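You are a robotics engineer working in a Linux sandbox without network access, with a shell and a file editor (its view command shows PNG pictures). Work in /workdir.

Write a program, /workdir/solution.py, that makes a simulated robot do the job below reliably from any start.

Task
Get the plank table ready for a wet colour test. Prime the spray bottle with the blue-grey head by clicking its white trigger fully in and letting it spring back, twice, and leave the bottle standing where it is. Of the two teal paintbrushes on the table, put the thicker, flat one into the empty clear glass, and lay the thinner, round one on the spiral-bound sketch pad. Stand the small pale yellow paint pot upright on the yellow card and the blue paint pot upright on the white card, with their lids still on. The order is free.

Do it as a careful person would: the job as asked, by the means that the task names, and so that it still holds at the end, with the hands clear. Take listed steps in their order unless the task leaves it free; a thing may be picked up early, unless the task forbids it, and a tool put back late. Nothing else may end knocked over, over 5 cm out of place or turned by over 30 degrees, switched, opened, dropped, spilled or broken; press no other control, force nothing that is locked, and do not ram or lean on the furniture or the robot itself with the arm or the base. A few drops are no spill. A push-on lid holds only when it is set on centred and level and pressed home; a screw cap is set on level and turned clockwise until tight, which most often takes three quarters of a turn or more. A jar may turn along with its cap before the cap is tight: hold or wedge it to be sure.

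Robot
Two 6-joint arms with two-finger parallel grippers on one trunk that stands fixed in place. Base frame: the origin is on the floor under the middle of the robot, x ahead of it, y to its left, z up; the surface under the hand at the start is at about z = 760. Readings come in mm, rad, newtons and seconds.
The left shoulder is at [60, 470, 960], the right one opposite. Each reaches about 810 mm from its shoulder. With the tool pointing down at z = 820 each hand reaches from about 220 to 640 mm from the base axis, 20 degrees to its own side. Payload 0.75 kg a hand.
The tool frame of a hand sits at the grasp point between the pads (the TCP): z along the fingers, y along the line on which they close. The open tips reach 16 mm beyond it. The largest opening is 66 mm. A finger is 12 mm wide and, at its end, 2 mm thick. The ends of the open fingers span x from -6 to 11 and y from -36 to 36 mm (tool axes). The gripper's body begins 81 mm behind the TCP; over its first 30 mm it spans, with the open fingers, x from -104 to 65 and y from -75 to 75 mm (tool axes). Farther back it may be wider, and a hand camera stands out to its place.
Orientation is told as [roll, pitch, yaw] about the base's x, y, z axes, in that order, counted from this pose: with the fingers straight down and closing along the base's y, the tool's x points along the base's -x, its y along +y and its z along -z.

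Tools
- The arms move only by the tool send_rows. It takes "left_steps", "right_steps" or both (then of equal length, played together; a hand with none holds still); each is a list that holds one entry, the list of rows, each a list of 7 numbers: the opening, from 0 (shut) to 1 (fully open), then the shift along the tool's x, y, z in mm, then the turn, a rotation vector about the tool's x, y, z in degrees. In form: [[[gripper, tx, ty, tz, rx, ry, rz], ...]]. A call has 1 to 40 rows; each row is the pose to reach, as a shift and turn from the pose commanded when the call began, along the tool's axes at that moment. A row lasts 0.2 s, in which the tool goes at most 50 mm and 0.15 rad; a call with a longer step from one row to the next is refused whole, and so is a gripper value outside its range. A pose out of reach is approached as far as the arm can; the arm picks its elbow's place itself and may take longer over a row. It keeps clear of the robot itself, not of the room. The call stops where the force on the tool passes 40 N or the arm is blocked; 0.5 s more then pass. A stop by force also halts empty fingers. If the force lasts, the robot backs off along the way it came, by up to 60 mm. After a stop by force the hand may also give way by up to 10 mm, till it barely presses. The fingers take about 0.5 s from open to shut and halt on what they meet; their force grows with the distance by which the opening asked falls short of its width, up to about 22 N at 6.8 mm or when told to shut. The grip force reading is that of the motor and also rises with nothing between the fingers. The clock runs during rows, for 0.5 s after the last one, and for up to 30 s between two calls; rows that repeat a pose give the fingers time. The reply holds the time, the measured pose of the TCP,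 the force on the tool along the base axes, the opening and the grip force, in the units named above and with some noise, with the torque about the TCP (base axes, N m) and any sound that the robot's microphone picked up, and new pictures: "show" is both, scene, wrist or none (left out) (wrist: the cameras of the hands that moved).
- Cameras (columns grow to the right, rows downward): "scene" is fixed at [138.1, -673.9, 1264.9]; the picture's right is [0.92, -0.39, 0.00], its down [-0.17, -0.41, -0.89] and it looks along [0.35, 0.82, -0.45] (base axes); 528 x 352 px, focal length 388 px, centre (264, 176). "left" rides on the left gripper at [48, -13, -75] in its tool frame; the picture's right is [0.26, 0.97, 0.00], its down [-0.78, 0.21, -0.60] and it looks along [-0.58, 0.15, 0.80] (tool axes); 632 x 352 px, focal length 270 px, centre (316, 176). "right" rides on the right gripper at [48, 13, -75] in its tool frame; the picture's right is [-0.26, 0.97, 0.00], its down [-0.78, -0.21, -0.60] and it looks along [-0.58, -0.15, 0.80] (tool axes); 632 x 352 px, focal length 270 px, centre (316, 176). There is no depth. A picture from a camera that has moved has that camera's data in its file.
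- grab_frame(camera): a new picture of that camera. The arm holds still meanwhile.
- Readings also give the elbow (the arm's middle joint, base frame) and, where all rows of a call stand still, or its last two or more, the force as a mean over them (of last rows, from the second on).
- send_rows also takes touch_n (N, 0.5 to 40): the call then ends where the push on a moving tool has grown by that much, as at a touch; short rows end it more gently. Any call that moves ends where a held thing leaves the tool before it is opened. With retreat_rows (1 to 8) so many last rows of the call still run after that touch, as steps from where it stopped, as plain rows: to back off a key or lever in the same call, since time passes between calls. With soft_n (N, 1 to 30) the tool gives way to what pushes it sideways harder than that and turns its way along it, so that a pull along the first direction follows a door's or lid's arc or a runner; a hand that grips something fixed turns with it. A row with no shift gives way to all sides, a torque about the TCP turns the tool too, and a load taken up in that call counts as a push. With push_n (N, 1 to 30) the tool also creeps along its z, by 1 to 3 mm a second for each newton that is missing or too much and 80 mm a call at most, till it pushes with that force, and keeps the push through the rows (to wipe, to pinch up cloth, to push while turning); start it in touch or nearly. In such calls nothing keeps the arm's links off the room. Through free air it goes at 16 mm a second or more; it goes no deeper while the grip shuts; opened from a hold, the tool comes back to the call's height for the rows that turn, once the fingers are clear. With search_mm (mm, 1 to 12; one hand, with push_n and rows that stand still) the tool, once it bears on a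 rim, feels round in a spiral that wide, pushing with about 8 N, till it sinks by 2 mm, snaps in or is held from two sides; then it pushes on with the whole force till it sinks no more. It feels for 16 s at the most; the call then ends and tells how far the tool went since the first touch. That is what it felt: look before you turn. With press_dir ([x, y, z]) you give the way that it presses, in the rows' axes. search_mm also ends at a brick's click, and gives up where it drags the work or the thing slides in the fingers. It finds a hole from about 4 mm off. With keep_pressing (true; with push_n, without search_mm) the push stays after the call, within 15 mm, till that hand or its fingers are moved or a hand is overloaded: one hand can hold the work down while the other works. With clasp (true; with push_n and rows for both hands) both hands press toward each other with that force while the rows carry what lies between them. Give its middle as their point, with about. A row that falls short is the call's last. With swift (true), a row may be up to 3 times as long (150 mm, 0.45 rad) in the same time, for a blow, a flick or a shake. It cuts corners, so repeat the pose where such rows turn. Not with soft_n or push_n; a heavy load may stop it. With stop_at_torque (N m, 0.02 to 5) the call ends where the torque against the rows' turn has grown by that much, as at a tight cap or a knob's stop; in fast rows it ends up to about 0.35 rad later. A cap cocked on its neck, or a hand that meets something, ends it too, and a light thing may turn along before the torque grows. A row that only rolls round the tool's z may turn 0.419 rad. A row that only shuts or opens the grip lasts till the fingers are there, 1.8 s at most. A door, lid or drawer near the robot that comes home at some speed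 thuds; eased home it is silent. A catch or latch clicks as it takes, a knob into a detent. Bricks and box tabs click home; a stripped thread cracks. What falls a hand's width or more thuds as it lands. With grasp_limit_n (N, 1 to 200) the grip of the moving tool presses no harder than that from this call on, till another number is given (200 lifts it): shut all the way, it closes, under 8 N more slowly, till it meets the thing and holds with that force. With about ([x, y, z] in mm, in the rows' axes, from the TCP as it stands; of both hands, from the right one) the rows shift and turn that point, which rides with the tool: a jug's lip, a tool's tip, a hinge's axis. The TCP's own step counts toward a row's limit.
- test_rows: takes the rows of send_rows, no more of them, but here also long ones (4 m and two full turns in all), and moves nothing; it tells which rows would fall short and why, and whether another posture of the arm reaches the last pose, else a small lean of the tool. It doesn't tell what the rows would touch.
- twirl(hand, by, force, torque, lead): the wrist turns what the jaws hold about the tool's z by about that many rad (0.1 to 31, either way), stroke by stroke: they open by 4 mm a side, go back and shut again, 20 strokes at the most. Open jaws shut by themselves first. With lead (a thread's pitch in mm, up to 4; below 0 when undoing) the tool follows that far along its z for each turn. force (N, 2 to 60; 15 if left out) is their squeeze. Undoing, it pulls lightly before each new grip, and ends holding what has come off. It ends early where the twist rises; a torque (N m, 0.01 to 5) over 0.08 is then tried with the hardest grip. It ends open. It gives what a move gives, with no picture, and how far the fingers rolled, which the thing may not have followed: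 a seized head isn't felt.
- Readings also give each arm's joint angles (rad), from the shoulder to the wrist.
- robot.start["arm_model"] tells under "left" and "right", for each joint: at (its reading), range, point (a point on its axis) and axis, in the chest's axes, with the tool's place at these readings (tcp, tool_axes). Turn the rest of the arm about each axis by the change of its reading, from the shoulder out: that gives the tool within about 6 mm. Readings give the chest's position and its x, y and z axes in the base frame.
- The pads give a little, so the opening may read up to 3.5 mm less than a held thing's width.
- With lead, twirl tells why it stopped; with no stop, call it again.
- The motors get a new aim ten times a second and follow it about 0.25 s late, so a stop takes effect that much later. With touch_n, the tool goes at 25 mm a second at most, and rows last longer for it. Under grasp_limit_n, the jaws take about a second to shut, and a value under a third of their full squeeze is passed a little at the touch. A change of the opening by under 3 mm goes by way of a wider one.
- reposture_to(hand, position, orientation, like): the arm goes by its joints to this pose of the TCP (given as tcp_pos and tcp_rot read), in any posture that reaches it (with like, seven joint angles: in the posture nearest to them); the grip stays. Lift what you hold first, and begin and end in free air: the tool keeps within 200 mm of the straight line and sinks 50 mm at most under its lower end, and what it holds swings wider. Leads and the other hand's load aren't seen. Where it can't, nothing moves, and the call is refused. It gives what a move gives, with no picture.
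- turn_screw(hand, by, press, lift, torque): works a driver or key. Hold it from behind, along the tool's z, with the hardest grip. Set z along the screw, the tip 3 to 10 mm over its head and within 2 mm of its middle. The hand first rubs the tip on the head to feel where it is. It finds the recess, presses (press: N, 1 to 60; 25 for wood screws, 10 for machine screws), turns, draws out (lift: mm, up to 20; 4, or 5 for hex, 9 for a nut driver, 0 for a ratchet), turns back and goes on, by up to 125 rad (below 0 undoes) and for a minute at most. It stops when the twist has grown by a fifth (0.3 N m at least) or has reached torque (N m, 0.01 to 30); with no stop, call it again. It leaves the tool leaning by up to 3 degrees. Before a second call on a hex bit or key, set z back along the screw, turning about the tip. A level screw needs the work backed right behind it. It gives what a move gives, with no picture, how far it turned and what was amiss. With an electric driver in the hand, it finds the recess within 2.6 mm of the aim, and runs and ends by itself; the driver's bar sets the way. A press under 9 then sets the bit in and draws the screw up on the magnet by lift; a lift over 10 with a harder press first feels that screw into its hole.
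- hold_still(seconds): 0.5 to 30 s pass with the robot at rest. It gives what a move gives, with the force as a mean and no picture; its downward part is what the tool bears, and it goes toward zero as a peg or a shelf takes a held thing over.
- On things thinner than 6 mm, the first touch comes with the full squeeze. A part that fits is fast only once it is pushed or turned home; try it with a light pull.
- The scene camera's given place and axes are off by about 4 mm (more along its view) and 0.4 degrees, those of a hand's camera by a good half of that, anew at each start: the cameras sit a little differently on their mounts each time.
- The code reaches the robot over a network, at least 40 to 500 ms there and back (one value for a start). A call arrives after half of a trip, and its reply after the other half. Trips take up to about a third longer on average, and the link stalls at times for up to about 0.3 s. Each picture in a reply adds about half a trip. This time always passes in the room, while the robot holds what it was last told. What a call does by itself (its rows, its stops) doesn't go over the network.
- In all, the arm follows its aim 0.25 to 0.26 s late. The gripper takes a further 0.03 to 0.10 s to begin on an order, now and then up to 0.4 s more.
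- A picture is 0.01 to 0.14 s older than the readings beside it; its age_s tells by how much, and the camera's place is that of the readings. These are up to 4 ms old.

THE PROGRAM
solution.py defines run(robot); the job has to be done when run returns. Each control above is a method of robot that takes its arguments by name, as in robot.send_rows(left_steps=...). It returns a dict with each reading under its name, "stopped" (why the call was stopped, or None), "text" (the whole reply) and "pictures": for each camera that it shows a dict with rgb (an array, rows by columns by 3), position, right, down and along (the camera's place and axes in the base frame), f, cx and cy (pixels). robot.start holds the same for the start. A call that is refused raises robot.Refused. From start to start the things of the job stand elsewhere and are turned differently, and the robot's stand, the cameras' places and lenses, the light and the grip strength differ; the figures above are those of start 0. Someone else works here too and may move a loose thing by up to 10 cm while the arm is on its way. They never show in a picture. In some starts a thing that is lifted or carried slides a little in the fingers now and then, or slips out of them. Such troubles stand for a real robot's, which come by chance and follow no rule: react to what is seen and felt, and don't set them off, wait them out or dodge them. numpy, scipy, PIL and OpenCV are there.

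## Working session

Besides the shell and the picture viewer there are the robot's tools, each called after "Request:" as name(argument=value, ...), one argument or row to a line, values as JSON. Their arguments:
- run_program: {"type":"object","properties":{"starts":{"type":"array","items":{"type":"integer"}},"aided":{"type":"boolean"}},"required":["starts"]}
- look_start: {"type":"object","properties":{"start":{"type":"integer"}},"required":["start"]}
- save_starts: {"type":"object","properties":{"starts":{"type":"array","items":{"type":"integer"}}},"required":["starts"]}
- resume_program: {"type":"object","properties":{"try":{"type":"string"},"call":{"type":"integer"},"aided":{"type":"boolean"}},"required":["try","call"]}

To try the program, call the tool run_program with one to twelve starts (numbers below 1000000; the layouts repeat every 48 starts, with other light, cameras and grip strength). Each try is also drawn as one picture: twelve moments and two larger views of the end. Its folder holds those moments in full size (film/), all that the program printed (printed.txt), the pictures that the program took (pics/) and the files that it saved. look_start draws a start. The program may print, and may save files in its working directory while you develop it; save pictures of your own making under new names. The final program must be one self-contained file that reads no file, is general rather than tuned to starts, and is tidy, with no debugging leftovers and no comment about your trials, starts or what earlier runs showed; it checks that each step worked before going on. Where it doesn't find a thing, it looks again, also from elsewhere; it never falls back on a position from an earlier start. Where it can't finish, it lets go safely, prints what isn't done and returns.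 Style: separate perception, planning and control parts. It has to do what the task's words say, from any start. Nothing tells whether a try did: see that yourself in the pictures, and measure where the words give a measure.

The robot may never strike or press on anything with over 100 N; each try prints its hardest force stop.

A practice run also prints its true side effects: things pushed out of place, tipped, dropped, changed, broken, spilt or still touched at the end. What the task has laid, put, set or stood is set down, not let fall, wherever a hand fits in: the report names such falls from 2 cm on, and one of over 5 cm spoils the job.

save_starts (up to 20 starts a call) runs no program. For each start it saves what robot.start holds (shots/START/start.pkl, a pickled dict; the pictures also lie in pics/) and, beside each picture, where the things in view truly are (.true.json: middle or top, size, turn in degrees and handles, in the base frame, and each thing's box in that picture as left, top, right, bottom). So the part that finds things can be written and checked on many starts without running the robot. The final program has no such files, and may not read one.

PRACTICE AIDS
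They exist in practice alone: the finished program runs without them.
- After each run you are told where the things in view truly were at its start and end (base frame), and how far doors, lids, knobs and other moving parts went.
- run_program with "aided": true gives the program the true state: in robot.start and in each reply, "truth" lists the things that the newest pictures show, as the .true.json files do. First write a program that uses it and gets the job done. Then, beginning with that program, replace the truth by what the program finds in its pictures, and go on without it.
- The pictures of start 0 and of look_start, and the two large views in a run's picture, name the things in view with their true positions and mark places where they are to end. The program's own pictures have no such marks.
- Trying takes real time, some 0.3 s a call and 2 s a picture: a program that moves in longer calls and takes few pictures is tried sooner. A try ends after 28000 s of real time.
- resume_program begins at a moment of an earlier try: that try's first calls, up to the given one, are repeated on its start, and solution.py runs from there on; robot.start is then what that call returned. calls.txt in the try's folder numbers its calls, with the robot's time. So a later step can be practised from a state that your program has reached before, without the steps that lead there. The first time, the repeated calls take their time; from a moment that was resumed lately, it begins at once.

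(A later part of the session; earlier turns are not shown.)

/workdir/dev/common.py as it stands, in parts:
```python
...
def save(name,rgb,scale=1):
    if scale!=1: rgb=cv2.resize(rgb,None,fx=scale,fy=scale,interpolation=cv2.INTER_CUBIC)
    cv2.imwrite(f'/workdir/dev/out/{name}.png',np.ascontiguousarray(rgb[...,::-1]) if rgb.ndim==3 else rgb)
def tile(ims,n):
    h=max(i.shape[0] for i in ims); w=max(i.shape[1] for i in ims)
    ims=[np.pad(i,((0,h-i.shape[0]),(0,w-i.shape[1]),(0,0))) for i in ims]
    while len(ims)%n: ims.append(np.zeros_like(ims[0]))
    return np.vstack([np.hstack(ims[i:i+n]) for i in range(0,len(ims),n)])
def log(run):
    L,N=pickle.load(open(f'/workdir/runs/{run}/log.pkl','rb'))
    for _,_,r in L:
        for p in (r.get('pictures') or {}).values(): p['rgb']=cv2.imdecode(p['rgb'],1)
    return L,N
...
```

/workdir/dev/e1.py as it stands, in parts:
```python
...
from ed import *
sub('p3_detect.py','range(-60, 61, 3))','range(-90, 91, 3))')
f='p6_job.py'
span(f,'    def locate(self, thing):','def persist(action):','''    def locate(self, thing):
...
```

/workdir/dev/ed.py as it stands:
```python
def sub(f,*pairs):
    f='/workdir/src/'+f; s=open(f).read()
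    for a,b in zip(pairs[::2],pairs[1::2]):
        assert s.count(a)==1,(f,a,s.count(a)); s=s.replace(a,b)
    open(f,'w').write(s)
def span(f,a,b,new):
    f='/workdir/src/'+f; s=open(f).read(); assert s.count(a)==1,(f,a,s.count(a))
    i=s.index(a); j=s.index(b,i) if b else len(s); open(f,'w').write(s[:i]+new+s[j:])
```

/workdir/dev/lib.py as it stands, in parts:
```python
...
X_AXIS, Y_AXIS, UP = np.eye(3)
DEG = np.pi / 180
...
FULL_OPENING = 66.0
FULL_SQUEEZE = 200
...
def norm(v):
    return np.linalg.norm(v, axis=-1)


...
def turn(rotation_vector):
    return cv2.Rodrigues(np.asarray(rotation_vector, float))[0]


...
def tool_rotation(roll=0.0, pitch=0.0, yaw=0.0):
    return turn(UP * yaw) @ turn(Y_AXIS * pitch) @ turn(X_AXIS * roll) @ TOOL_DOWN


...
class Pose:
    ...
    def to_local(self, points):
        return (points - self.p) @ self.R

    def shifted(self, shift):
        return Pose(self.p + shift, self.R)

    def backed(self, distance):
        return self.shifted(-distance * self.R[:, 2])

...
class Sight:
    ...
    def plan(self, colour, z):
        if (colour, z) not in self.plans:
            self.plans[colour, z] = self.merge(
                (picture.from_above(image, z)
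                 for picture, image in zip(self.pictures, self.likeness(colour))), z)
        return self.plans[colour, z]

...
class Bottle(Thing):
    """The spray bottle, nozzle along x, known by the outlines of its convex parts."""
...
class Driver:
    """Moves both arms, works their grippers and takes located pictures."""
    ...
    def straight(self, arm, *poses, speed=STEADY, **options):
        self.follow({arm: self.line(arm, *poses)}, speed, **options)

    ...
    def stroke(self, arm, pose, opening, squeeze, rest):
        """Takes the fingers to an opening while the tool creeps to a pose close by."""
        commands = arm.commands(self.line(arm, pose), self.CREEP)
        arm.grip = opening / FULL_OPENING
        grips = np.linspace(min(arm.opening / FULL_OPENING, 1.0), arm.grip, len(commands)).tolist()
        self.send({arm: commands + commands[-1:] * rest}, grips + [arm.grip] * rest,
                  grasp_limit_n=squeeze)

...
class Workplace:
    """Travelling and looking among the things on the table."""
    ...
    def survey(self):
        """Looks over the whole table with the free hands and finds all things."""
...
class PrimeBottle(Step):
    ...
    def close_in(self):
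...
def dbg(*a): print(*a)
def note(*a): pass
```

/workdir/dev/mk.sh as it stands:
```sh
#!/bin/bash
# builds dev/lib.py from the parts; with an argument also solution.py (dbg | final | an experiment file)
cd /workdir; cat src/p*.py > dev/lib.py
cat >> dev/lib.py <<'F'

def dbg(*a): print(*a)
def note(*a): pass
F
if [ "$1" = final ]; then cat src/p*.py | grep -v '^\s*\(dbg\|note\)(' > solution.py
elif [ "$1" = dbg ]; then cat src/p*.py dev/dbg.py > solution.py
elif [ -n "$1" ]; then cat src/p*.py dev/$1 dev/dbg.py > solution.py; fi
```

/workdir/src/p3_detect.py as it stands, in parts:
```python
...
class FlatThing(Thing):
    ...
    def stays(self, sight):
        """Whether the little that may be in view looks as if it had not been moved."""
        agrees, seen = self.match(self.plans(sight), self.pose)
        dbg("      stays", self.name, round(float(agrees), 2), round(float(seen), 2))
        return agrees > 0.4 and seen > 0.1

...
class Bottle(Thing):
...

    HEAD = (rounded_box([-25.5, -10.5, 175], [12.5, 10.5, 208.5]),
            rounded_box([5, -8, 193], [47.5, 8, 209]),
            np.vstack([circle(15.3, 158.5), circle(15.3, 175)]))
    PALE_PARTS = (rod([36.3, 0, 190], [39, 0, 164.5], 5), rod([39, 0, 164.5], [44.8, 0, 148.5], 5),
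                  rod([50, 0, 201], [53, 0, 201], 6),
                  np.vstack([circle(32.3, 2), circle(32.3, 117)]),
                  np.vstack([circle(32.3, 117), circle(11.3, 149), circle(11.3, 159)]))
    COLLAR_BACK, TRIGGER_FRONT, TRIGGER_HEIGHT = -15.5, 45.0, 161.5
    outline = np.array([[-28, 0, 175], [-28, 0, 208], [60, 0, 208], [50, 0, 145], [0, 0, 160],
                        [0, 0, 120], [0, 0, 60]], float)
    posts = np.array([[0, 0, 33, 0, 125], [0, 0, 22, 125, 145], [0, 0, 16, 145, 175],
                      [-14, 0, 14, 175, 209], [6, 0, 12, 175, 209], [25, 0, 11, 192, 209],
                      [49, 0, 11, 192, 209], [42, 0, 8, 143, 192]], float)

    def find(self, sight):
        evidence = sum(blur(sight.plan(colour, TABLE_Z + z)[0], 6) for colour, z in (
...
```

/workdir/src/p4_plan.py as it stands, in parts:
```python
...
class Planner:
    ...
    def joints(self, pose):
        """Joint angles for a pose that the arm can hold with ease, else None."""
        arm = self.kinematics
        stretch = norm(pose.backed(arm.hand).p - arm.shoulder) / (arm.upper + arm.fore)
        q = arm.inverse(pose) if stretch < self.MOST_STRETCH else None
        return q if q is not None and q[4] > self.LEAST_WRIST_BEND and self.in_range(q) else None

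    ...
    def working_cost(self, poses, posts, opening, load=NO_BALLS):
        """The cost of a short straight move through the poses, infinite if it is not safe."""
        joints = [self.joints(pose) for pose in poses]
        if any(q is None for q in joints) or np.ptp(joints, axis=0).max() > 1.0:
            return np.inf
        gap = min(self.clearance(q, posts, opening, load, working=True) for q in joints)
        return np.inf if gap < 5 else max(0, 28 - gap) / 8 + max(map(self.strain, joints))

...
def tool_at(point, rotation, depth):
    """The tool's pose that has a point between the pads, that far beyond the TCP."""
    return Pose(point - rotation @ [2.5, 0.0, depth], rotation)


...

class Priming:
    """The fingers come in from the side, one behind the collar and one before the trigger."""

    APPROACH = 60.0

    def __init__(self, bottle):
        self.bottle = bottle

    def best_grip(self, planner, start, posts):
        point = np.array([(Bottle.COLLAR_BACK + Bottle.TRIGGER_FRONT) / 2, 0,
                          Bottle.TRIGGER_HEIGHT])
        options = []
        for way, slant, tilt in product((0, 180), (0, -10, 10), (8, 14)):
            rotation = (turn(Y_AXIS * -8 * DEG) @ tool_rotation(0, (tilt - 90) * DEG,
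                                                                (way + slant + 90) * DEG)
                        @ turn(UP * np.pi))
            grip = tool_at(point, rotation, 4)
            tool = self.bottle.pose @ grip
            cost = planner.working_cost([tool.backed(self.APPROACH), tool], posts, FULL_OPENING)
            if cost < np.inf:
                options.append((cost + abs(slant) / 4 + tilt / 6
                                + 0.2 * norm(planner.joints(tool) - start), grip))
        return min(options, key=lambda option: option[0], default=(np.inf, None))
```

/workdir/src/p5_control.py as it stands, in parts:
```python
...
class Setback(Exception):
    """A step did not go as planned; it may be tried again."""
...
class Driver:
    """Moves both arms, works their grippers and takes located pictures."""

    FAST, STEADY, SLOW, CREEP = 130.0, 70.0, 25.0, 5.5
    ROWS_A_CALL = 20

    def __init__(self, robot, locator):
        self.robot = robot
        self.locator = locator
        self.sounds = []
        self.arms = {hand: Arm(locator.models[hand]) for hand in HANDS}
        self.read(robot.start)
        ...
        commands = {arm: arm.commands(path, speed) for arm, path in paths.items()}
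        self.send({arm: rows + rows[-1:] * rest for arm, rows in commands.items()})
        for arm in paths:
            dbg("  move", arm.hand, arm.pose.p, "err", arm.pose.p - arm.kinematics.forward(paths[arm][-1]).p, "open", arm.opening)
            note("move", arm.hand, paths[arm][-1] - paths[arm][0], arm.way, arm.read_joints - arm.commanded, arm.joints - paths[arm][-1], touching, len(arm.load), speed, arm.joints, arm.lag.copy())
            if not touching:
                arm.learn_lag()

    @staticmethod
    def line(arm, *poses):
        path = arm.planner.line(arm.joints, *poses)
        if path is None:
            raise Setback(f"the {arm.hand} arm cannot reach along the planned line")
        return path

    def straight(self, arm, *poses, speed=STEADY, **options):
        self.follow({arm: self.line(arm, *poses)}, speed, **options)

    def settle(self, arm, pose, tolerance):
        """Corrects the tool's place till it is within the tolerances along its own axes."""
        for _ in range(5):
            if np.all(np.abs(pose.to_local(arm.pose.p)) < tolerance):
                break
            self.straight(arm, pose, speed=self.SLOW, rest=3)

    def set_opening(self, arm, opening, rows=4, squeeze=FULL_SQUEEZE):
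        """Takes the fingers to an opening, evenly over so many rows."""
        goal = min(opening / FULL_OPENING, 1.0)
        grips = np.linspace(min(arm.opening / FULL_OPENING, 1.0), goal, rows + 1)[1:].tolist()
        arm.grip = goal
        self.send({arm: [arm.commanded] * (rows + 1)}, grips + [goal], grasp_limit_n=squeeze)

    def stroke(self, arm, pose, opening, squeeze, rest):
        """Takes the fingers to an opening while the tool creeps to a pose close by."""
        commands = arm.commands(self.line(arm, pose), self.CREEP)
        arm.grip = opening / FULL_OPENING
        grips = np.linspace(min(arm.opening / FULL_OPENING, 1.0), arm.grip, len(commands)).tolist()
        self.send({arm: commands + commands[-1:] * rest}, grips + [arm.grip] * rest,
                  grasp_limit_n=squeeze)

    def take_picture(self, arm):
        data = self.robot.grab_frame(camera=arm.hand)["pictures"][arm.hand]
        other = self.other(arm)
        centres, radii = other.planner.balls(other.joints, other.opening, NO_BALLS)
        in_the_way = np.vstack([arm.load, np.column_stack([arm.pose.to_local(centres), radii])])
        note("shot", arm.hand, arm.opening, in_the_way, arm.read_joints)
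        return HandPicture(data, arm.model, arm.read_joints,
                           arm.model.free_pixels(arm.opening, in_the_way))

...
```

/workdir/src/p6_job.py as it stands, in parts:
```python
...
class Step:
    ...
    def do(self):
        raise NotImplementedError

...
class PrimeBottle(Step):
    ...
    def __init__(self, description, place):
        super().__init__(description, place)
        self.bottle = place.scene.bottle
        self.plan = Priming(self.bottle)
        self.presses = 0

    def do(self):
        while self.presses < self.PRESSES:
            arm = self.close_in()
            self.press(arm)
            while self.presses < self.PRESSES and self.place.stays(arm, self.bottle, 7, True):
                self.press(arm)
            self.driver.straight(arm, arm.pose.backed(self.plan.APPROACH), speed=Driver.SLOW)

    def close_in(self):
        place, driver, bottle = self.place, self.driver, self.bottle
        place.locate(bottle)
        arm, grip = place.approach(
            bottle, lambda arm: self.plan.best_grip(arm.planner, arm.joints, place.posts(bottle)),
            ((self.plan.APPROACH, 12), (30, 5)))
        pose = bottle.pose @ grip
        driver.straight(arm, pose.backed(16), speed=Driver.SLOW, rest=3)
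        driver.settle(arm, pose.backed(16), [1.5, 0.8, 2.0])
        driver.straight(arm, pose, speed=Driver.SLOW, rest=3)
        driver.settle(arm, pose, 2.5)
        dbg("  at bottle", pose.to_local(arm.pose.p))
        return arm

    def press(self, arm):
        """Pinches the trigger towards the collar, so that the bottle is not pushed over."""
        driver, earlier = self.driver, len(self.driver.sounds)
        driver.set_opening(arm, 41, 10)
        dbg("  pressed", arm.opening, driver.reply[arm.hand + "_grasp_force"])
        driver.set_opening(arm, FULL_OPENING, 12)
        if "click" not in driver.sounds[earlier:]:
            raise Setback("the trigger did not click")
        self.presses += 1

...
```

```bash
cd /workdir; python3 - <<'E'
import sys; sys.path.insert(0,'dev')
from common import *
L,N=log('013_start10')
ims=[L[c][2]['pictures']['left']['rgb'][0:330,150:500] for c in (32,33,34,36,37,38,40,41,42)]
save('a',tile(ims,3),1.2)
E
```

```text
(no output)
```

View /workdir/dev/out/a.png

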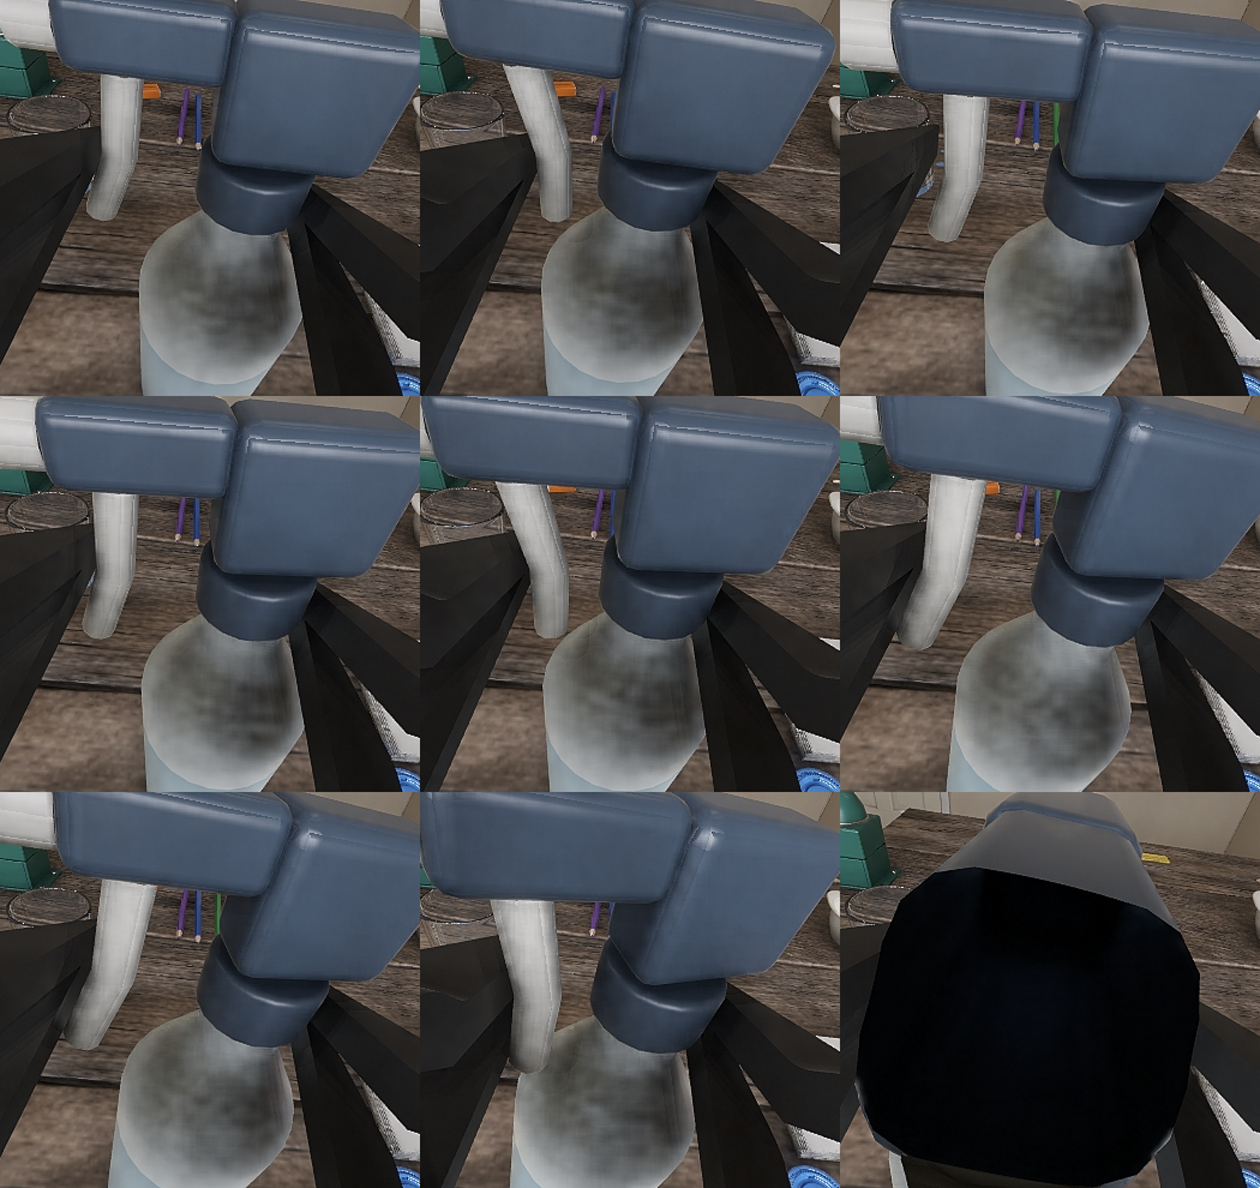

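```bash
cd /workdir; python3 - <<'E'
import sys; sys.path.insert(0,'dev')
from ed import *
span('p4_plan.py','class Priming:',None,'''class Priming:
    """The fingers come in from the side, one behind the collar and one before the trigger.

    A trigger that is pinched square creeps towards the palm, so the hand comes in aslant.
    """

    APPROACH = 60.0
    SLANT, DEPTH = 8.0, 3.5

    def __init__(self, bottle):
        self.bottle = bottle

    def best_grip(self, planner, start, posts):
        point = np.array([(Bottle.COLLAR_BACK + Bottle.TRIGGER_FRONT) / 2, 0,
                          Bottle.TRIGGER_HEIGHT])
        options = []
        for side, tilt in product((1, -1), (8, 14)):
            rotation = (turn(Y_AXIS * -8 * DEG)
                        @ tool_rotation(0, (tilt - 90) * DEG, side * (90 - self.SLANT) * DEG)
                        @ turn(UP * np.pi))
            grip = tool_at(point, rotation, self.DEPTH)
            tool = self.bottle.pose @ grip
            cost = planner.working_cost([tool.backed(self.APPROACH), tool], posts, FULL_OPENING)
            if cost < np.inf:
                options.append((cost + tilt / 6 + 0.2 * norm(planner.joints(tool) - start), grip))
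        return min(options, key=lambda option: option[0], default=(np.inf, None))
''')
E
cat > dev/x_press.py <<'E'

def run(robot):
    global _SHOW
    place = Workplace(robot)
    place.survey()
    step = PrimeBottle("prime", place)
    driver = place.driver
    b = place.scene.bottle
    for slant, depth, follow in [(6, 4, 0), (12, 2.5, 0), (6, 4, 1), (12, 2.5, 1)]:
        step.plan.SLANT, step.plan.DEPTH = slant, depth
        _SHOW = None
        arm = step.close_in()
        _SHOW = 'wrist'
        pose = arm.pose
        for k in range(2):
            driver.stroke(arm, pose.shifted(-5 * follow * b.pose.R[:, 0]), 40, 25, 4)
            note("press", slant, follow, arm.opening, driver.reply[arm.hand + "_grasp_force"])
            driver.stroke(arm, pose, 66, 25, 2)
            note("release", slant, follow, arm.opening, 0)
        driver.straight(arm, arm.pose.backed(step.plan.APPROACH), speed=Driver.SLOW)
        note("out", slant, follow, arm.opening, 0)
E
cat > dev/t3.py <<'E'
import sys; sys.path.insert(0,'dev')
from common import *
for run in sys.argv[1:]:
    L,N=log(run); print(run)
    for n in N:
        if n[1] in('press','release','out'):
            r=L[n[0]][2]
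            T={t['name']:t for t in r.get('truth',[])}; b=T.get('water spray bottle',{}); t=T.get('spray bottle trigger',{})
            print(*n,'|',*[int(v) for v in b.get('centre',[])],'yaw',b.get('yaw'),'tilt',b.get('tilt'),'|',t.get('now'),r.get('heard') or '')
E
dev/mk.sh x_press.py; cat dev/plan0.py
```

```text
from det0 import *
def setup(s):
    T=tposes(truth(s)); sc=Scene()
    for t in sc.things: t.pose=T.get(t.name)
    st=load(s); return sc,{h:Planner(HandModel(h,st)) for h in HANDS}
def posts(sc,*ex): return np.vstack([t.placed_posts() for t in sc.things if t not in ex])
def desc(P): 
    z=P.R[:,2]; return 't%d/a%d'%(np.arccos(-z[2])/DEG,azimuth(z)/DEG)
if __name__=='__main__':
  for s in range(40):
    sc,PL=setup(s); t0=time.time(); out=[]
    if any(t.pose is None for t in sc.things): print(s,'missing',[t.name for t in sc.things if t.pose is None]); continue
    q0={h:PL[h].joints(Pose(np.array([300,sg*480,1040.]),tool_rotation())) for h,sg in zip(HANDS,(1,-1))}
    c,g,h=min(((*Priming(sc.bottle).best_grip(PL[h],q0[h],posts(sc,sc.bottle)),h) for h in HANDS),key=lambda o:o[0]); out.append('B %s %.1f'%(h[0],c))
    for m in (PotOnCard(sc.yellow_pot,sc.yellow_card),PotOnCard(sc.blue_pot,sc.white_card),BrushOnPad(sc.round_brush,sc.pad),BrushInGlass(sc.flat_brush,sc.glass)):
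        pp=posts(sc,m.thing); tp=posts(sc,m.thing,m.target)
        c,g,h=min(((*m.best_grip(PL[h],q0[h],pp,tp),h) for h in HANDS),key=lambda o:o[0])
        if g is None: out.append('NONE'); continue
        pl=PL[h]; tool=m.thing.pose@g; q=pl.joints(tool.shifted(m.HOVER)); _,goal=m.best_goal(pl,q,g.inverse(),tp)
        q2=pl.joints((goal.pose@g).shifted(goal.waiting)); r=pl.route(q,q2,pp,m.width,m.thing.balls(g.inverse()))
        top=max(pl.kinematics.forward(x).p[2] for x in r) if r is not None else -1
        out.append('%s %.1f %s>%s z%d'%(h[0],c,desc(tool),desc(goal.pose@g),top))
        m.thing.pose=goal.pose
    print(s,'%.0fs'%(time.time()-t0),' | '.join(out))
```

Request:
run_program(
  starts=[10,0],
  aided=true,
)

```text
start 10: the program ran to its end; ended at 246 s after 82 calls; force stops 0; side effects: none; picture: runs/014_start10/film.png
truly, at the start (base frame, mm): spray bottle trigger middle [535.0, 128.0, 928.0], turned to -0.0 degrees (shut 0.0, open 20.0); flat paintbrush middle [502.0, 345.0, 767.0], turned -56.0 degrees; mixing glass middle [712.0, 228.0, 797.0], turned -134.0 degrees; round paintbrush middle [503.0, -180.0, 764.0], turned 143.0 degrees; sketch pad middle [609.0, -132.0, 769.0], turned -180.0 degrees; paint pot middle [500.0, 250.0, 770.0], turned 90.0 degrees; painting card middle [424.0, 299.0, 760.0], turned 85.0 degrees; paint pot middle [520.0, -40.0, 770.0], turned 90.0 degrees; painting card middle [428.0, -32.0, 760.0], turned 75.0 degrees; water spray bottle middle [535.0, 101.0, 864.0], turned 90.0 degrees; paint pot lid middle [500.0, 250.0, 781.0], turned 90.0 degrees; paint pot lid middle [520.0, -40.0, 781.0], turned 90.0 degrees; paint pot lid middle [470.0, -265.0, 781.0], turned -69.0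 degrees; paint pot middle [470.0, -265.0, 770.0], turned -69.0 degrees; paint pot lid middle [505.0, -330.0, 781.0], turned -136.0 degrees; paint pot middle [505.0, -330.0, 770.0], turned -136.0 degrees
truly, at the end (base frame, mm): spray bottle trigger middle [520.0, 118.0, 928.0], turned to -0.0 degrees (shut 0.0, open 20.0); flat paintbrush middle [502.0, 345.0, 767.0], turned -56.0 degrees; mixing glass middle [712.0, 228.0, 797.0], turned -134.0 degrees; round paintbrush middle [503.0, -180.0, 764.0], turned 143.0 degrees; sketch pad middle [609.0, -132.0, 769.0], turned -180.0 degrees; paint pot middle [500.0, 250.0, 770.0], turned 90.0 degrees; painting card middle [424.0, 299.0, 760.0], turned 85.0 degrees; paint pot middle [520.0, -40.0, 770.0], turned 90.0 degrees; painting card middle [428.0, -32.0, 760.0], turned 75.0 degrees; water spray bottle middle [522.0, 92.0, 864.0], turned 94.0 degrees; paint pot lid middle [520.0, -40.0, 781.0], turned 90.0 degrees; paint pot lid middle [500.0, 250.0, 781.0], turned 90.0 degrees; top page middle [610.0, -130.0, 772.0], turned to -0.0 degrees (shut 0.0, open 182.0); ink pad middle [465.0, -545.0, 766.0], turned 94.0 degrees; paint pot lid middle [500.0, -450.0, 781.0], turned 90.0 degrees; paint pot lid middle [475.0, -390.0, 781.0], turned 157.0 degrees
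truly, parts that move: spray bottle trigger turns from 0 (shut) to 20 (open) degrees: -0 at the start, -0 to 20 on the way, -0 at the end; top page turns from 0 (shut) to 182 (open) degrees: -0 at the start, -0 to -0 on the way, -0 at the end
cpu 51.3

start 0: the program ran to its end; ended at 227 s after 82 calls; force stops 0; side effects: mister was pushed out of place; mister is still touched; picture: runs/014_start0/film.png
truly, at the start (base frame, mm): spray bottle trigger middle [485.0, 78.0, 928.0], turned to -0.0 degrees (shut 0.0, open 20.0); flat paintbrush middle [375.0, 290.0, 767.0], turned -90.0 degrees; mixing glass middle [572.0, 73.0, 797.0], turned 6.0 degrees; round paintbrush middle [395.0, -220.0, 764.0], turned -21.0 degrees; sketch pad middle [657.0, -101.0, 769.0], turned -173.0 degrees; paint pot middle [450.0, 200.0, 770.0], turned 90.0 degrees; painting card middle [373.0, 102.0, 760.0], turned 96.0 degrees; paint pot middle [470.0, -90.0, 770.0], turned 90.0 degrees; painting card middle [379.0, -89.0, 760.0], turned -100.0 degrees; paint pot lid middle [470.0, -90.0, 781.0], turned 90.0 degrees; water spray bottle middle [485.0, 51.0, 864.0], turned 90.0 degrees; paint pot lid middle [420.0, -315.0, 781.0], turned -69.0 degrees; paint pot middle [420.0, -315.0, 770.0], turned -69.0 degrees; paint pot lid middle [455.0, -380.0, 781.0], turned -136.0 degrees; paint pot middle [455.0, -380.0, 770.0], turned -136.0 degrees; paint pot lid middle [425.0, -440.0, 781.0], turned 157.0 degrees
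truly, at the end (base frame, mm): spray bottle trigger middle [405.0, 53.0, 926.0], turned to -0.0 degrees (shut 0.0, open 20.0); flat paintbrush middle [375.0, 290.0, 767.0], turned -90.0 degrees; mixing glass middle [572.0, 73.0, 797.0], turned 6.0 degrees; round paintbrush middle [395.0, -220.0, 764.0], turned -21.0 degrees; sketch pad middle [657.0, -101.0, 769.0], turned -173.0 degrees; painting card middle [373.0, 102.0, 760.0], turned 96.0 degrees; paint pot middle [470.0, -90.0, 770.0], turned 90.0 degrees; painting card middle [379.0, -89.0, 760.0], turned -100.0 degrees; water spray bottle middle [407.0, 18.0, 866.0], turned 101.0 degrees; paint pot lid middle [470.0, -90.0, 781.0], turned 90.0 degrees; paint pot lid middle [450.0, -500.0, 781.0], turned 90.0 degrees; paint pot lid middle [425.0, -440.0, 781.0], turned 157.0 degrees; ink pad middle [415.0, -595.0, 766.0], turned 94.0 degrees; top page middle [658.0, -98.0, 772.0], turned to -0.0 degrees (shut 0.0, open 182.0); paint pot lid middle [455.0, -380.0, 781.0], turned -136.0 degrees; paint pot middle [455.0, -380.0, 770.0], turned -136.0 degrees
truly, parts that move: spray bottle trigger turns from 0 (shut) to 20 (open) degrees: -0 at the start, -0 to 20 on the way, -0 at the end; top page turns from 0 (shut) to 182 (open) degrees: -0 at the start, -0 to -0 on the way, -0 at the end
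cpu 51.6
```

```bash
cd /workdir; python3 dev/t3.py 014_start10 014_start0 | cut -c1-140; cat runs/014_start0/printed.txt; grep "at bottle" runs/014_start*/dbg.txt
```

```text
014_start10
32 press 6 0 49.5 23.0 | 536 105 864 yaw 88.0 tilt 0 | 20.0 click
33 release 6 0 65.8 0 | 536 100 864 yaw 89.0 tilt 0 | -0.0 
34 press 6 0 49.1 23.1 | 535 108 866 yaw 86.0 tilt 1 | 20.0 click
35 release 6 0 65.8 0 | 534 104 864 yaw 89.0 tilt 0 | -0.0 
36 out 6 0 65.8 0 | 534 105 864 yaw 89.0 tilt 0 | -0.0 
48 press 12 0 48.2 22.8 | 535 107 864 yaw 85.0 tilt 0 | 20.0 click
49 release 12 0 66.1 0 | 534 102 864 yaw 89.0 tilt 0 | -0.0 
50 press 12 0 47.9 22.7 | 533 108 864 yaw 86.0 tilt 0 | 20.0 click
51 release 12 0 66.1 0 | 532 102 864 yaw 91.0 tilt 0 | -0.0 
52 out 12 0 66.1 0 | 532 101 864 yaw 90.0 tilt 0 | -0.0 
63 press 6 1 49.5 22.3 | 532 103 865 yaw 89.0 tilt 1 | 20.0 click
64 release 6 1 63.8 0 | 531 98 864 yaw 90.0 tilt 0 | -0.0 click
65 press 6 1 49.9 21.3 | 531 103 864 yaw 90.0 tilt 0 | 20.0 click
66 release 6 1 66.0 0 | 529 98 864 yaw 92.0 tilt 0 | -0.0 click
67 out 6 1 66.0 0 | 528 98 864 yaw 90.0 tilt 0 | -0.0 
78 press 12 1 48.4 22.2 | 528 100 864 yaw 87.0 tilt 1 | 20.0 click
79 release 12 1 65.9 0 | 525 95 864 yaw 92.0 tilt 0 | -0.0 click
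80 press 12 1 47.9 22.5 | 524 98 864 yaw 91.0 tilt 0 | 20.0 click
81 release 12 1 63.5 0 | 522 93 864 yaw 95.0 tilt 0 | -0.0 
82 out 12 1 66.0 0 | 522 92 864 yaw 94.0 tilt 0 | -0.0 
014_start0
34 press 6 0 48.9 19.8 | 484 55 864 yaw 89.0 tilt 0 | 20.0 click
35 release 6 0 66.2 0 | 483 48 864 yaw 90.0 tilt 0 | -0.0 
36 press 6 0 49.1 20.7 | 481 54 864 yaw 91.0 tilt 0 | 20.0 click
37 release 6 0 66.1 0 | 481 50 864 yaw 92.0 tilt 0 | -0.0 
38 out 6 0 66.1 0 | 481 50 864 yaw 92.0 tilt 0 | -0.0 
49 press 12 0 47.8 21.9 | 481 58 864 yaw 89.0 tilt 1 | 20.0 click
50 release 12 0 65.7 0 | 481 52 864 yaw 89.0 tilt 0 | -0.0 
51 press 12 0 46.9 20.9 | 480 58 865 yaw 84.0 tilt 1 | 20.0 click
52 release 12 0 65.9 0 | 477 49 864 yaw 90.0 tilt 0 | -0.0 
53 out 12 0 65.9 0 | 477 49 864 yaw 90.0 tilt 0 | -0.0 
64 press 6 1 49.5 20.5 | 476 50 865 yaw 88.0 tilt 1 | 20.0 click
65 release 6 1 65.5 0 | 476 46 864 yaw 89.0 tilt 0 | -0.0 
66 press 6 1 48.9 18.3 | 474 51 866 yaw 90.0 tilt 2 | 20.0 click
67 release 6 1 66.1 0 | 471 45 864 yaw 93.0 tilt 0 | -0.0 
68 out 6 1 66.0 0 | 471 44 864 yaw 90.0 tilt 0 | -0.0 
78 press 12 1 48.2 21.7 | 472 45 864 yaw 88.0 tilt 0 | 20.0 click
79 release 12 1 64.0 0 | 469 39 864 yaw 90.0 tilt 1 | -0.0 
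80 press 12 1 48.1 21.3 | 467 43 865 yaw 89.0 tilt 1 | 20.0 click
81 release 12 1 64.6 0 | 465 38 864 yaw 96.0 tilt 1 | -0.0 
82 out 12 1 64.5 0 | 408 18 866 yaw 101.0 tilt 8 | -0.0 
cpu 51.6
runs/014_start0/dbg.txt:[33]   at bottle [-0.2  0.5  1.2]
runs/014_start0/dbg.txt:[48]   at bottle [-0.4 -1.9  0. ]
runs/014_start0/dbg.txt:[63]   at bottle [ 1.4  1.3 -0.9]
runs/014_start0/dbg.txt:[77]   at bottle [-0.6 -0.4 -0.5]
runs/014_start10/dbg.txt:[31]   at bottle [-0.4  0.3  0.3]
runs/014_start10/dbg.txt:[47]   at bottle [-0.2  1.  -0.2]
runs/014_start10/dbg.txt:[62]   at bottle [ 0.6 -0.  -1.2]
runs/014_start10/dbg.txt:[77]   at bottle [ 0.3 -1.1  0.1]
```

```bash
cd /workdir; python3 - <<'E'
import sys; sys.path.insert(0,'dev')
from ed import *
span('p5_control.py','    def stroke(','    def take_picture','')
span('p5_control.py','    @staticmethod\n    def line(','    def settle(','''    def straight(self, arm, *poses, speed=STEADY, **options):
        path = arm.planner.line(arm.joints, *poses)
        if path is None:
            raise Setback(f"the {arm.hand} arm cannot reach along the planned line")
        self.follow({arm: path}, speed, **options)

''')
sub('p5_control.py','FAST, STEADY, SLOW, CREEP = 130.0, 70.0, 25.0, 5.5','FAST, STEADY, SLOW = 130.0, 70.0, 25.0')
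sub('p4_plan.py','''    SLANT, DEPTH = 8.0, 3.5
''','''    SLANT = 7
    # The fingers' opening with the trigger at its stop.
    FULLY_IN = 50.3
''','tool_at(point, rotation, self.DEPTH)','tool_at(point, rotation, 4)',
'''        return min(options, key=lambda option: option[0], default=(np.inf, None))
''','''        return min(options, key=lambda option: option[0], default=(np.inf, None))

    def way_out(self, tool):
        """The fingers dip as they back off, lest the bottle's head should ride on them."""
        return (tool.backed(5).shifted(-3.5 * UP), tool.backed(24).shifted(-6 * UP),
                tool.backed(self.APPROACH))
''')
sub('p3_detect.py','-15.5, 45.0, 161.5','-15.5, 45.8, 160.3')
sub('p6_job.py','''            self.driver.straight(arm, arm.pose.backed(self.plan.APPROACH), speed=Driver.SLOW)

    def close_in''','''            self.back_out()

    def back_out(self):
        arm, self.arm = self.arm, None
        self.driver.straight(arm, *self.plan.way_out(arm.pose), speed=Driver.SLOW)

    def recover(self):
        if self.arm is not None:
            self.driver.set_opening(self.arm, FULL_OPENING, 1)
            self.back_out()
        super().recover()

    def close_in''',
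'''            arm = self.close_in()
            self.press(arm)
            while self.presses < self.PRESSES and self.place.stays(arm, self.bottle, 7, True):
                self.press(arm)
''','''            self.close_in()
            self.press()
            while self.presses < self.PRESSES and self.place.stays(self.arm, self.bottle, 7, True):
                self.press()
''','''        self.presses = 0
''','''        self.presses = 0
        self.arm = None
''','''        pose = bottle.pose @ grip
''','''        self.arm, pose = arm, bottle.pose @ grip
''','''        dbg("  at bottle", pose.to_local(arm.pose.p))
        return arm
''','''        dbg("  at bottle", pose.to_local(arm.pose.p))
''')
span('p6_job.py','    def press(self, arm):','        if "click" not in','''    def press(self):
        """Pinches the trigger towards the collar, so that the bottle is not pushed over."""
        arm, driver, earlier = self.arm, self.driver, len(self.driver.sounds)
        for squeeze in (25, FULL_SQUEEZE):
            driver.set_opening(arm, 40, 1, squeeze)
            dbg("  pressed", arm.opening, driver.reply[arm.hand + "_grasp_force"])
            note("press", squeeze, arm.opening, driver.reply[arm.hand + "_grasp_force"])
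            if arm.opening < self.plan.FULLY_IN:
                break
        driver.set_opening(arm, FULL_OPENING, 1)
        note("release", arm.opening)
''')
sub('p6_job.py','''speed=Driver.SLOW)

    def recover(self):
        if self.arm is not None''','''speed=Driver.SLOW)
        note("out", arm.opening)

    def recover(self):
        if self.arm is not None''')
E
cat > dev/x_bottle.py <<'E'

def run(robot):
    global _SHOW
    place = Workplace(robot)
    place.survey()
    step = PrimeBottle("prime", place)
    _SHOW = 'wrist'
    step.do()
    step.presses = 0
    step.do()
E
dev/mk.sh x_bottle.py; cd dev; timeout 500 python3 plan0.py | cut -c1-140
```

```text
0 5s B l 3.5 | l 0.4 t0/a0>t0/a0 z831 | r 0.5 t0/a0>t0/a0 z811 | r 4.0 t29/a159>t33/a28 z893 | l 1.4 t0/a0>t72/a-90 z1171
1 3s B r 3.8 | l 2.2 t0/a0>t0/a0 z832 | r 0.3 t0/a0>t0/a0 z811 | r 1.5 t14/a150>t14/a42 z837 | l 1.0 t0/a0>t72/a-90 z1010
2 3s B l 3.5 | l 0.2 t0/a0>t0/a0 z811 | r 1.0 t11/a29>t12/a67 z896 | r 2.0 t29/a150>t29/a53 z858 | l 1.2 t0/a0>t72/a-59 z1001
3 2s B l 1.9 | l 0.3 t0/a0>t0/a0 z811 | r 2.1 t11/a0>t12/a2 z812 | r 1.7 t15/a-37>t14/a46 z838 | l 1.1 t0/a0>t72/a-75 z998
4 4s B l 3.5 | l 0.2 t0/a0>t0/a0 z811 | r 1.0 t11/a29>t11/a36 z812 | r 3.1 t29/a150>t30/a51 z859 | l 1.1 t0/a0>t72/a-90 z997
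5 3s B l 3.5 | l 0.2 t0/a0>t0/a0 z811 | r 0.5 t0/a0>t0/a0 z811 | r 2.4 t29/a150>t29/a42 z857 | l 0.8 t0/a0>t72/a-90 z998
6 3s B l 3.5 | l 0.2 t0/a0>t0/a0 z811 | r 1.5 t24/a75>t24/a85 z861 | r 2.9 t0/a0>t27/a34 z838 | l 1.3 t0/a0>t72/a-75 z999
7 2s B l 3.5 | l 0.2 t0/a0>t0/a0 z811 | r 0.5 t0/a0>t0/a0 z812 | r 2.4 t29/a170>t29/a22 z893 | l 1.6 t0/a0>t72/a-59 z1002
8 3s B l 3.5 | l 0.3 t0/a0>t0/a0 z811 | r 0.9 t11/a29>t11/a33 z812 | r 2.3 t29/a-15>t29/a52 z897 | l 1.9 t14/a-31>t87/a-90 z1026
9 3s B l 3.5 | l 0.3 t0/a0>t0/a0 z811 | r 2.1 t0/a0>t0/a0 z837 | r 1.1 t0/a0>t0/a0 z841 | l 1.1 t0/a0>t72/a-90 z995
10 2s B l 1.9 | l 0.3 t0/a0>t0/a0 z812 | r 3.0 t36/a-14>t36/a-15 z811 | r 2.4 t15/a-37>t14/a46 z839 | l 1.4 t0/a0>t72/a-59 z1002
11 2s B l 1.9 | l 0.3 t0/a0>t0/a0 z811 | r 2.1 t11/a0>t11/a14 z812 | r 1.7 t15/a-37>t14/a46 z838 | l 1.2 t0/a0>t72/a-59 z1001
12 3s B l 3.5 | l 0.2 t0/a0>t0/a0 z811 | r 0.5 t0/a0>t0/a0 z811 | r 2.4 t15/a93>t15/a45 z841 | l 0.7 t0/a0>t72/a-90 z1022
13 3s B l 3.5 | l 0.2 t0/a0>t0/a0 z811 | r 1.8 t11/a0>t11/a-30 z810 | r 2.3 t14/a9>t21/a30 z839 | l 1.8 t14/a85>t57/a-90 z1029
14 1s B r 3.8 | l 0.3 t0/a0>t0/a0 z811 | r 0.4 t0/a0>t0/a0 z811 | r 1.0 t0/a0>t0/a0 z865 | l 1.3 t0/a0>t72/a-75 z990
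15 1s B l 3.5 | l 0.2 t0/a0>t0/a0 z811 | r 0.5 t0/a0>t0/a0 z811 | r 2.4 t29/a-68>t30/a46 z897 | l 3.8 t19/a53>t57/a-76 z1033
16 2s B r 3.8 | l 0.3 t0/a0>t0/a0 z811 | r 0.4 t0/a0>t0/a0 z812 | r 1.4 t14/a76>t15/a44 z839 | l 2.0 t0/a0>t82/a-75 z1005
17 2s B l 3.5 | l 1.3 t11/a-90>t11/a-86 z810 | r 0.5 t0/a0>t0/a0 z811 | r 2.0 t30/a102>t30/a49 z864 | l 0.7 t0/a0>t72/a-59 z1036
18 1s B l 2.0 | l 0.3 t0/a0>t0/a0 z811 | r 0.7 t0/a0>t0/a0 z812 | r 2.2 t29/a170>t30/a55 z899 | l 0.9 t0/a0>t72/a-59 z1002
19 1s B l 3.5 | l 0.2 t0/a0>t0/a0 z811 | r 0.6 t0/a0>t0/a0 z811 | r 1.9 t29/a150>t29/a56 z859 | l 1.3 t0/a0>t72/a-75 z998
20 2s B l 3.5 | l 0.3 t0/a0>t0/a0 z812 | r 0.5 t0/a0>t0/a0 z811 | r 1.8 t30/a106>t29/a52 z863 | l 0.7 t0/a0>t72/a-75 z1099
21 2s B l 3.5 | l 0.2 t0/a0>t0/a0 z811 | r 0.6 t0/a0>t0/a0 z811 | r 1.5 t15/a-36>t14/a-46 z839 | l 0.7 t0/a0>t72/a-75 z1025
22 3s B l 3.5 | l 0.3 t0/a0>t0/a0 z811 | r 0.7 t0/a0>t0/a0 z811 | r 2.0 t29/a98>t29/a35 z860 | l 0.7 t0/a0>t72/a-90 z1025
23 2s B l 3.5 | l 0.2 t0/a0>t0/a0 z811 | r 1.0 t11/a29>t11/a29 z812 | r 2.5 t0/a0>t27/a12 z837 | l 1.0 t0/a0>t72/a-90 z997
24 2s B r 3.8 | l 0.3 t0/a0>t0/a0 z811 | r 0.4 t0/a0>t0/a0 z832 | r 1.5 t14/a153>t14/a50 z837 | l 1.7 t0/a0>t82/a-75 z1005
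25 3s B l 2.0 | l 0.3 t0/a0>t0/a0 z811 | r 0.7 t0/a0>t0/a0 z812 | r 1.6 t15/a149>t14/a43 z837 | l 4.6 t14/a-82>t87/a-45 z1104
26 2s B l 3.5 | l 0.2 t0/a0>t0/a0 z811 | r 0.6 t0/a0>t0/a0 z811 | r 1.5 t15/a-36>t14/a-46 z839 | l 0.7 t0/a0>t72/a-75 z1092
27 2s B l 3.5 | l 0.2 t0/a0>t0/a0 z811 | r 0.6 t0/a0>t0/a0 z811 | r 1.2 t0/a0>t0/a0 z840 | l 0.8 t0/a0>t72/a-59 z996
28 2s B l 1.9 | l 0.3 t0/a0>t0/a0 z811 | r 2.1 t11/a0>t11/a14 z812 | r 1.7 t15/a-37>t14/a46 z838 | l 2.1 t14/a5>t87/a-75 z998
29 3s B l 3.5 | l 0.2 t0/a0>t0/a0 z811 | r 0.5 t0/a0>t0/a0 z811 | r 1.9 t29/a165>t29/a48 z856 | l 1.2 t0/a0>t72/a-59 z1002
30 3s B l 3.5 | l 0.3 t0/a0>t0/a0 z811 | r 0.5 t0/a0>t0/a0 z811 | r 2.0 t29/a-30>t30/a41 z859 | l 1.1 t0/a0>t72/a-59 z1110
31 2s B l 3.5 | l 0.3 t0/a0>t0/a0 z811 | r 0.5 t0/a0>t0/a0 z811 | r 1.8 t15/a166>t14/a23 z865 | l 1.1 t0/a0>t72/a-75 z1000
32 1s B l 2.0 | l 0.3 t0/a0>t0/a0 z811 | r 0.7 t0/a0>t0/a0 z812 | r 2.6 t0/a0>t27/a41 z838 | l 1.2 t0/a0>t72/a-75 z1000
33 3s B l 3.5 | l 0.3 t0/a0>t0/a0 z811 | r 1.7 t11/a0>t11/a0 z833 | r 2.0 t29/a81>t29/a37 z860 | l 3.3 t11/a-84>t72/a-87 z997
34 3s B l 3.5 | l 0.2 t0/a0>t0/a0 z811 | r 0.4 t0/a0>t0/a0 z811 | r 2.7 t29/a-175>t30/a45 z855 | l 1.1 t0/a0>t72/a-59 z979
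35 2s B l 3.5 | l 0.3 t0/a0>t0/a0 z811 | r 1.1 t11/a44>t11/a56 z861 | r 3.1 t0/a0>t27/a31 z838 | l 1.1 t14/a-169>t57/a29 z1000
36 2s B l 2.0 | l 0.5 t0/a0>t0/a0 z811 | r 0.8 t0/a0>t0/a0 z812 | r 1.7 t15/a-37>t14/a46 z837 | l 1.3 t0/a0>t72/a14 z1005
37 3s B l 3.5 | l 1.3 t11/a-105>t12/a-84 z810 | r 0.5 t0/a0>t0/a0 z811 | r 1.5 t14/a150>t14/a55 z837 | l 1.0 t0/a0>t72/a45 z993
38 2s B r 3.8 | l 2.5 t0/a0>t0/a0 z896 | r 0.3 t0/a0>t0/a0 z811 | r 0.7 t0/a0>t0/a0 z841 | l 1.1 t0/a0>t72/a-90 z994
39 2s B l 2.0 | l 0.8 t0/a0>t0/a0 z838 | r 0.7 t0/a0>t0/a0 z811 | r 2.3 t29/a167>t29/a43 z857 | l 2.0 t0/a0>t82/a-59 z1069
```

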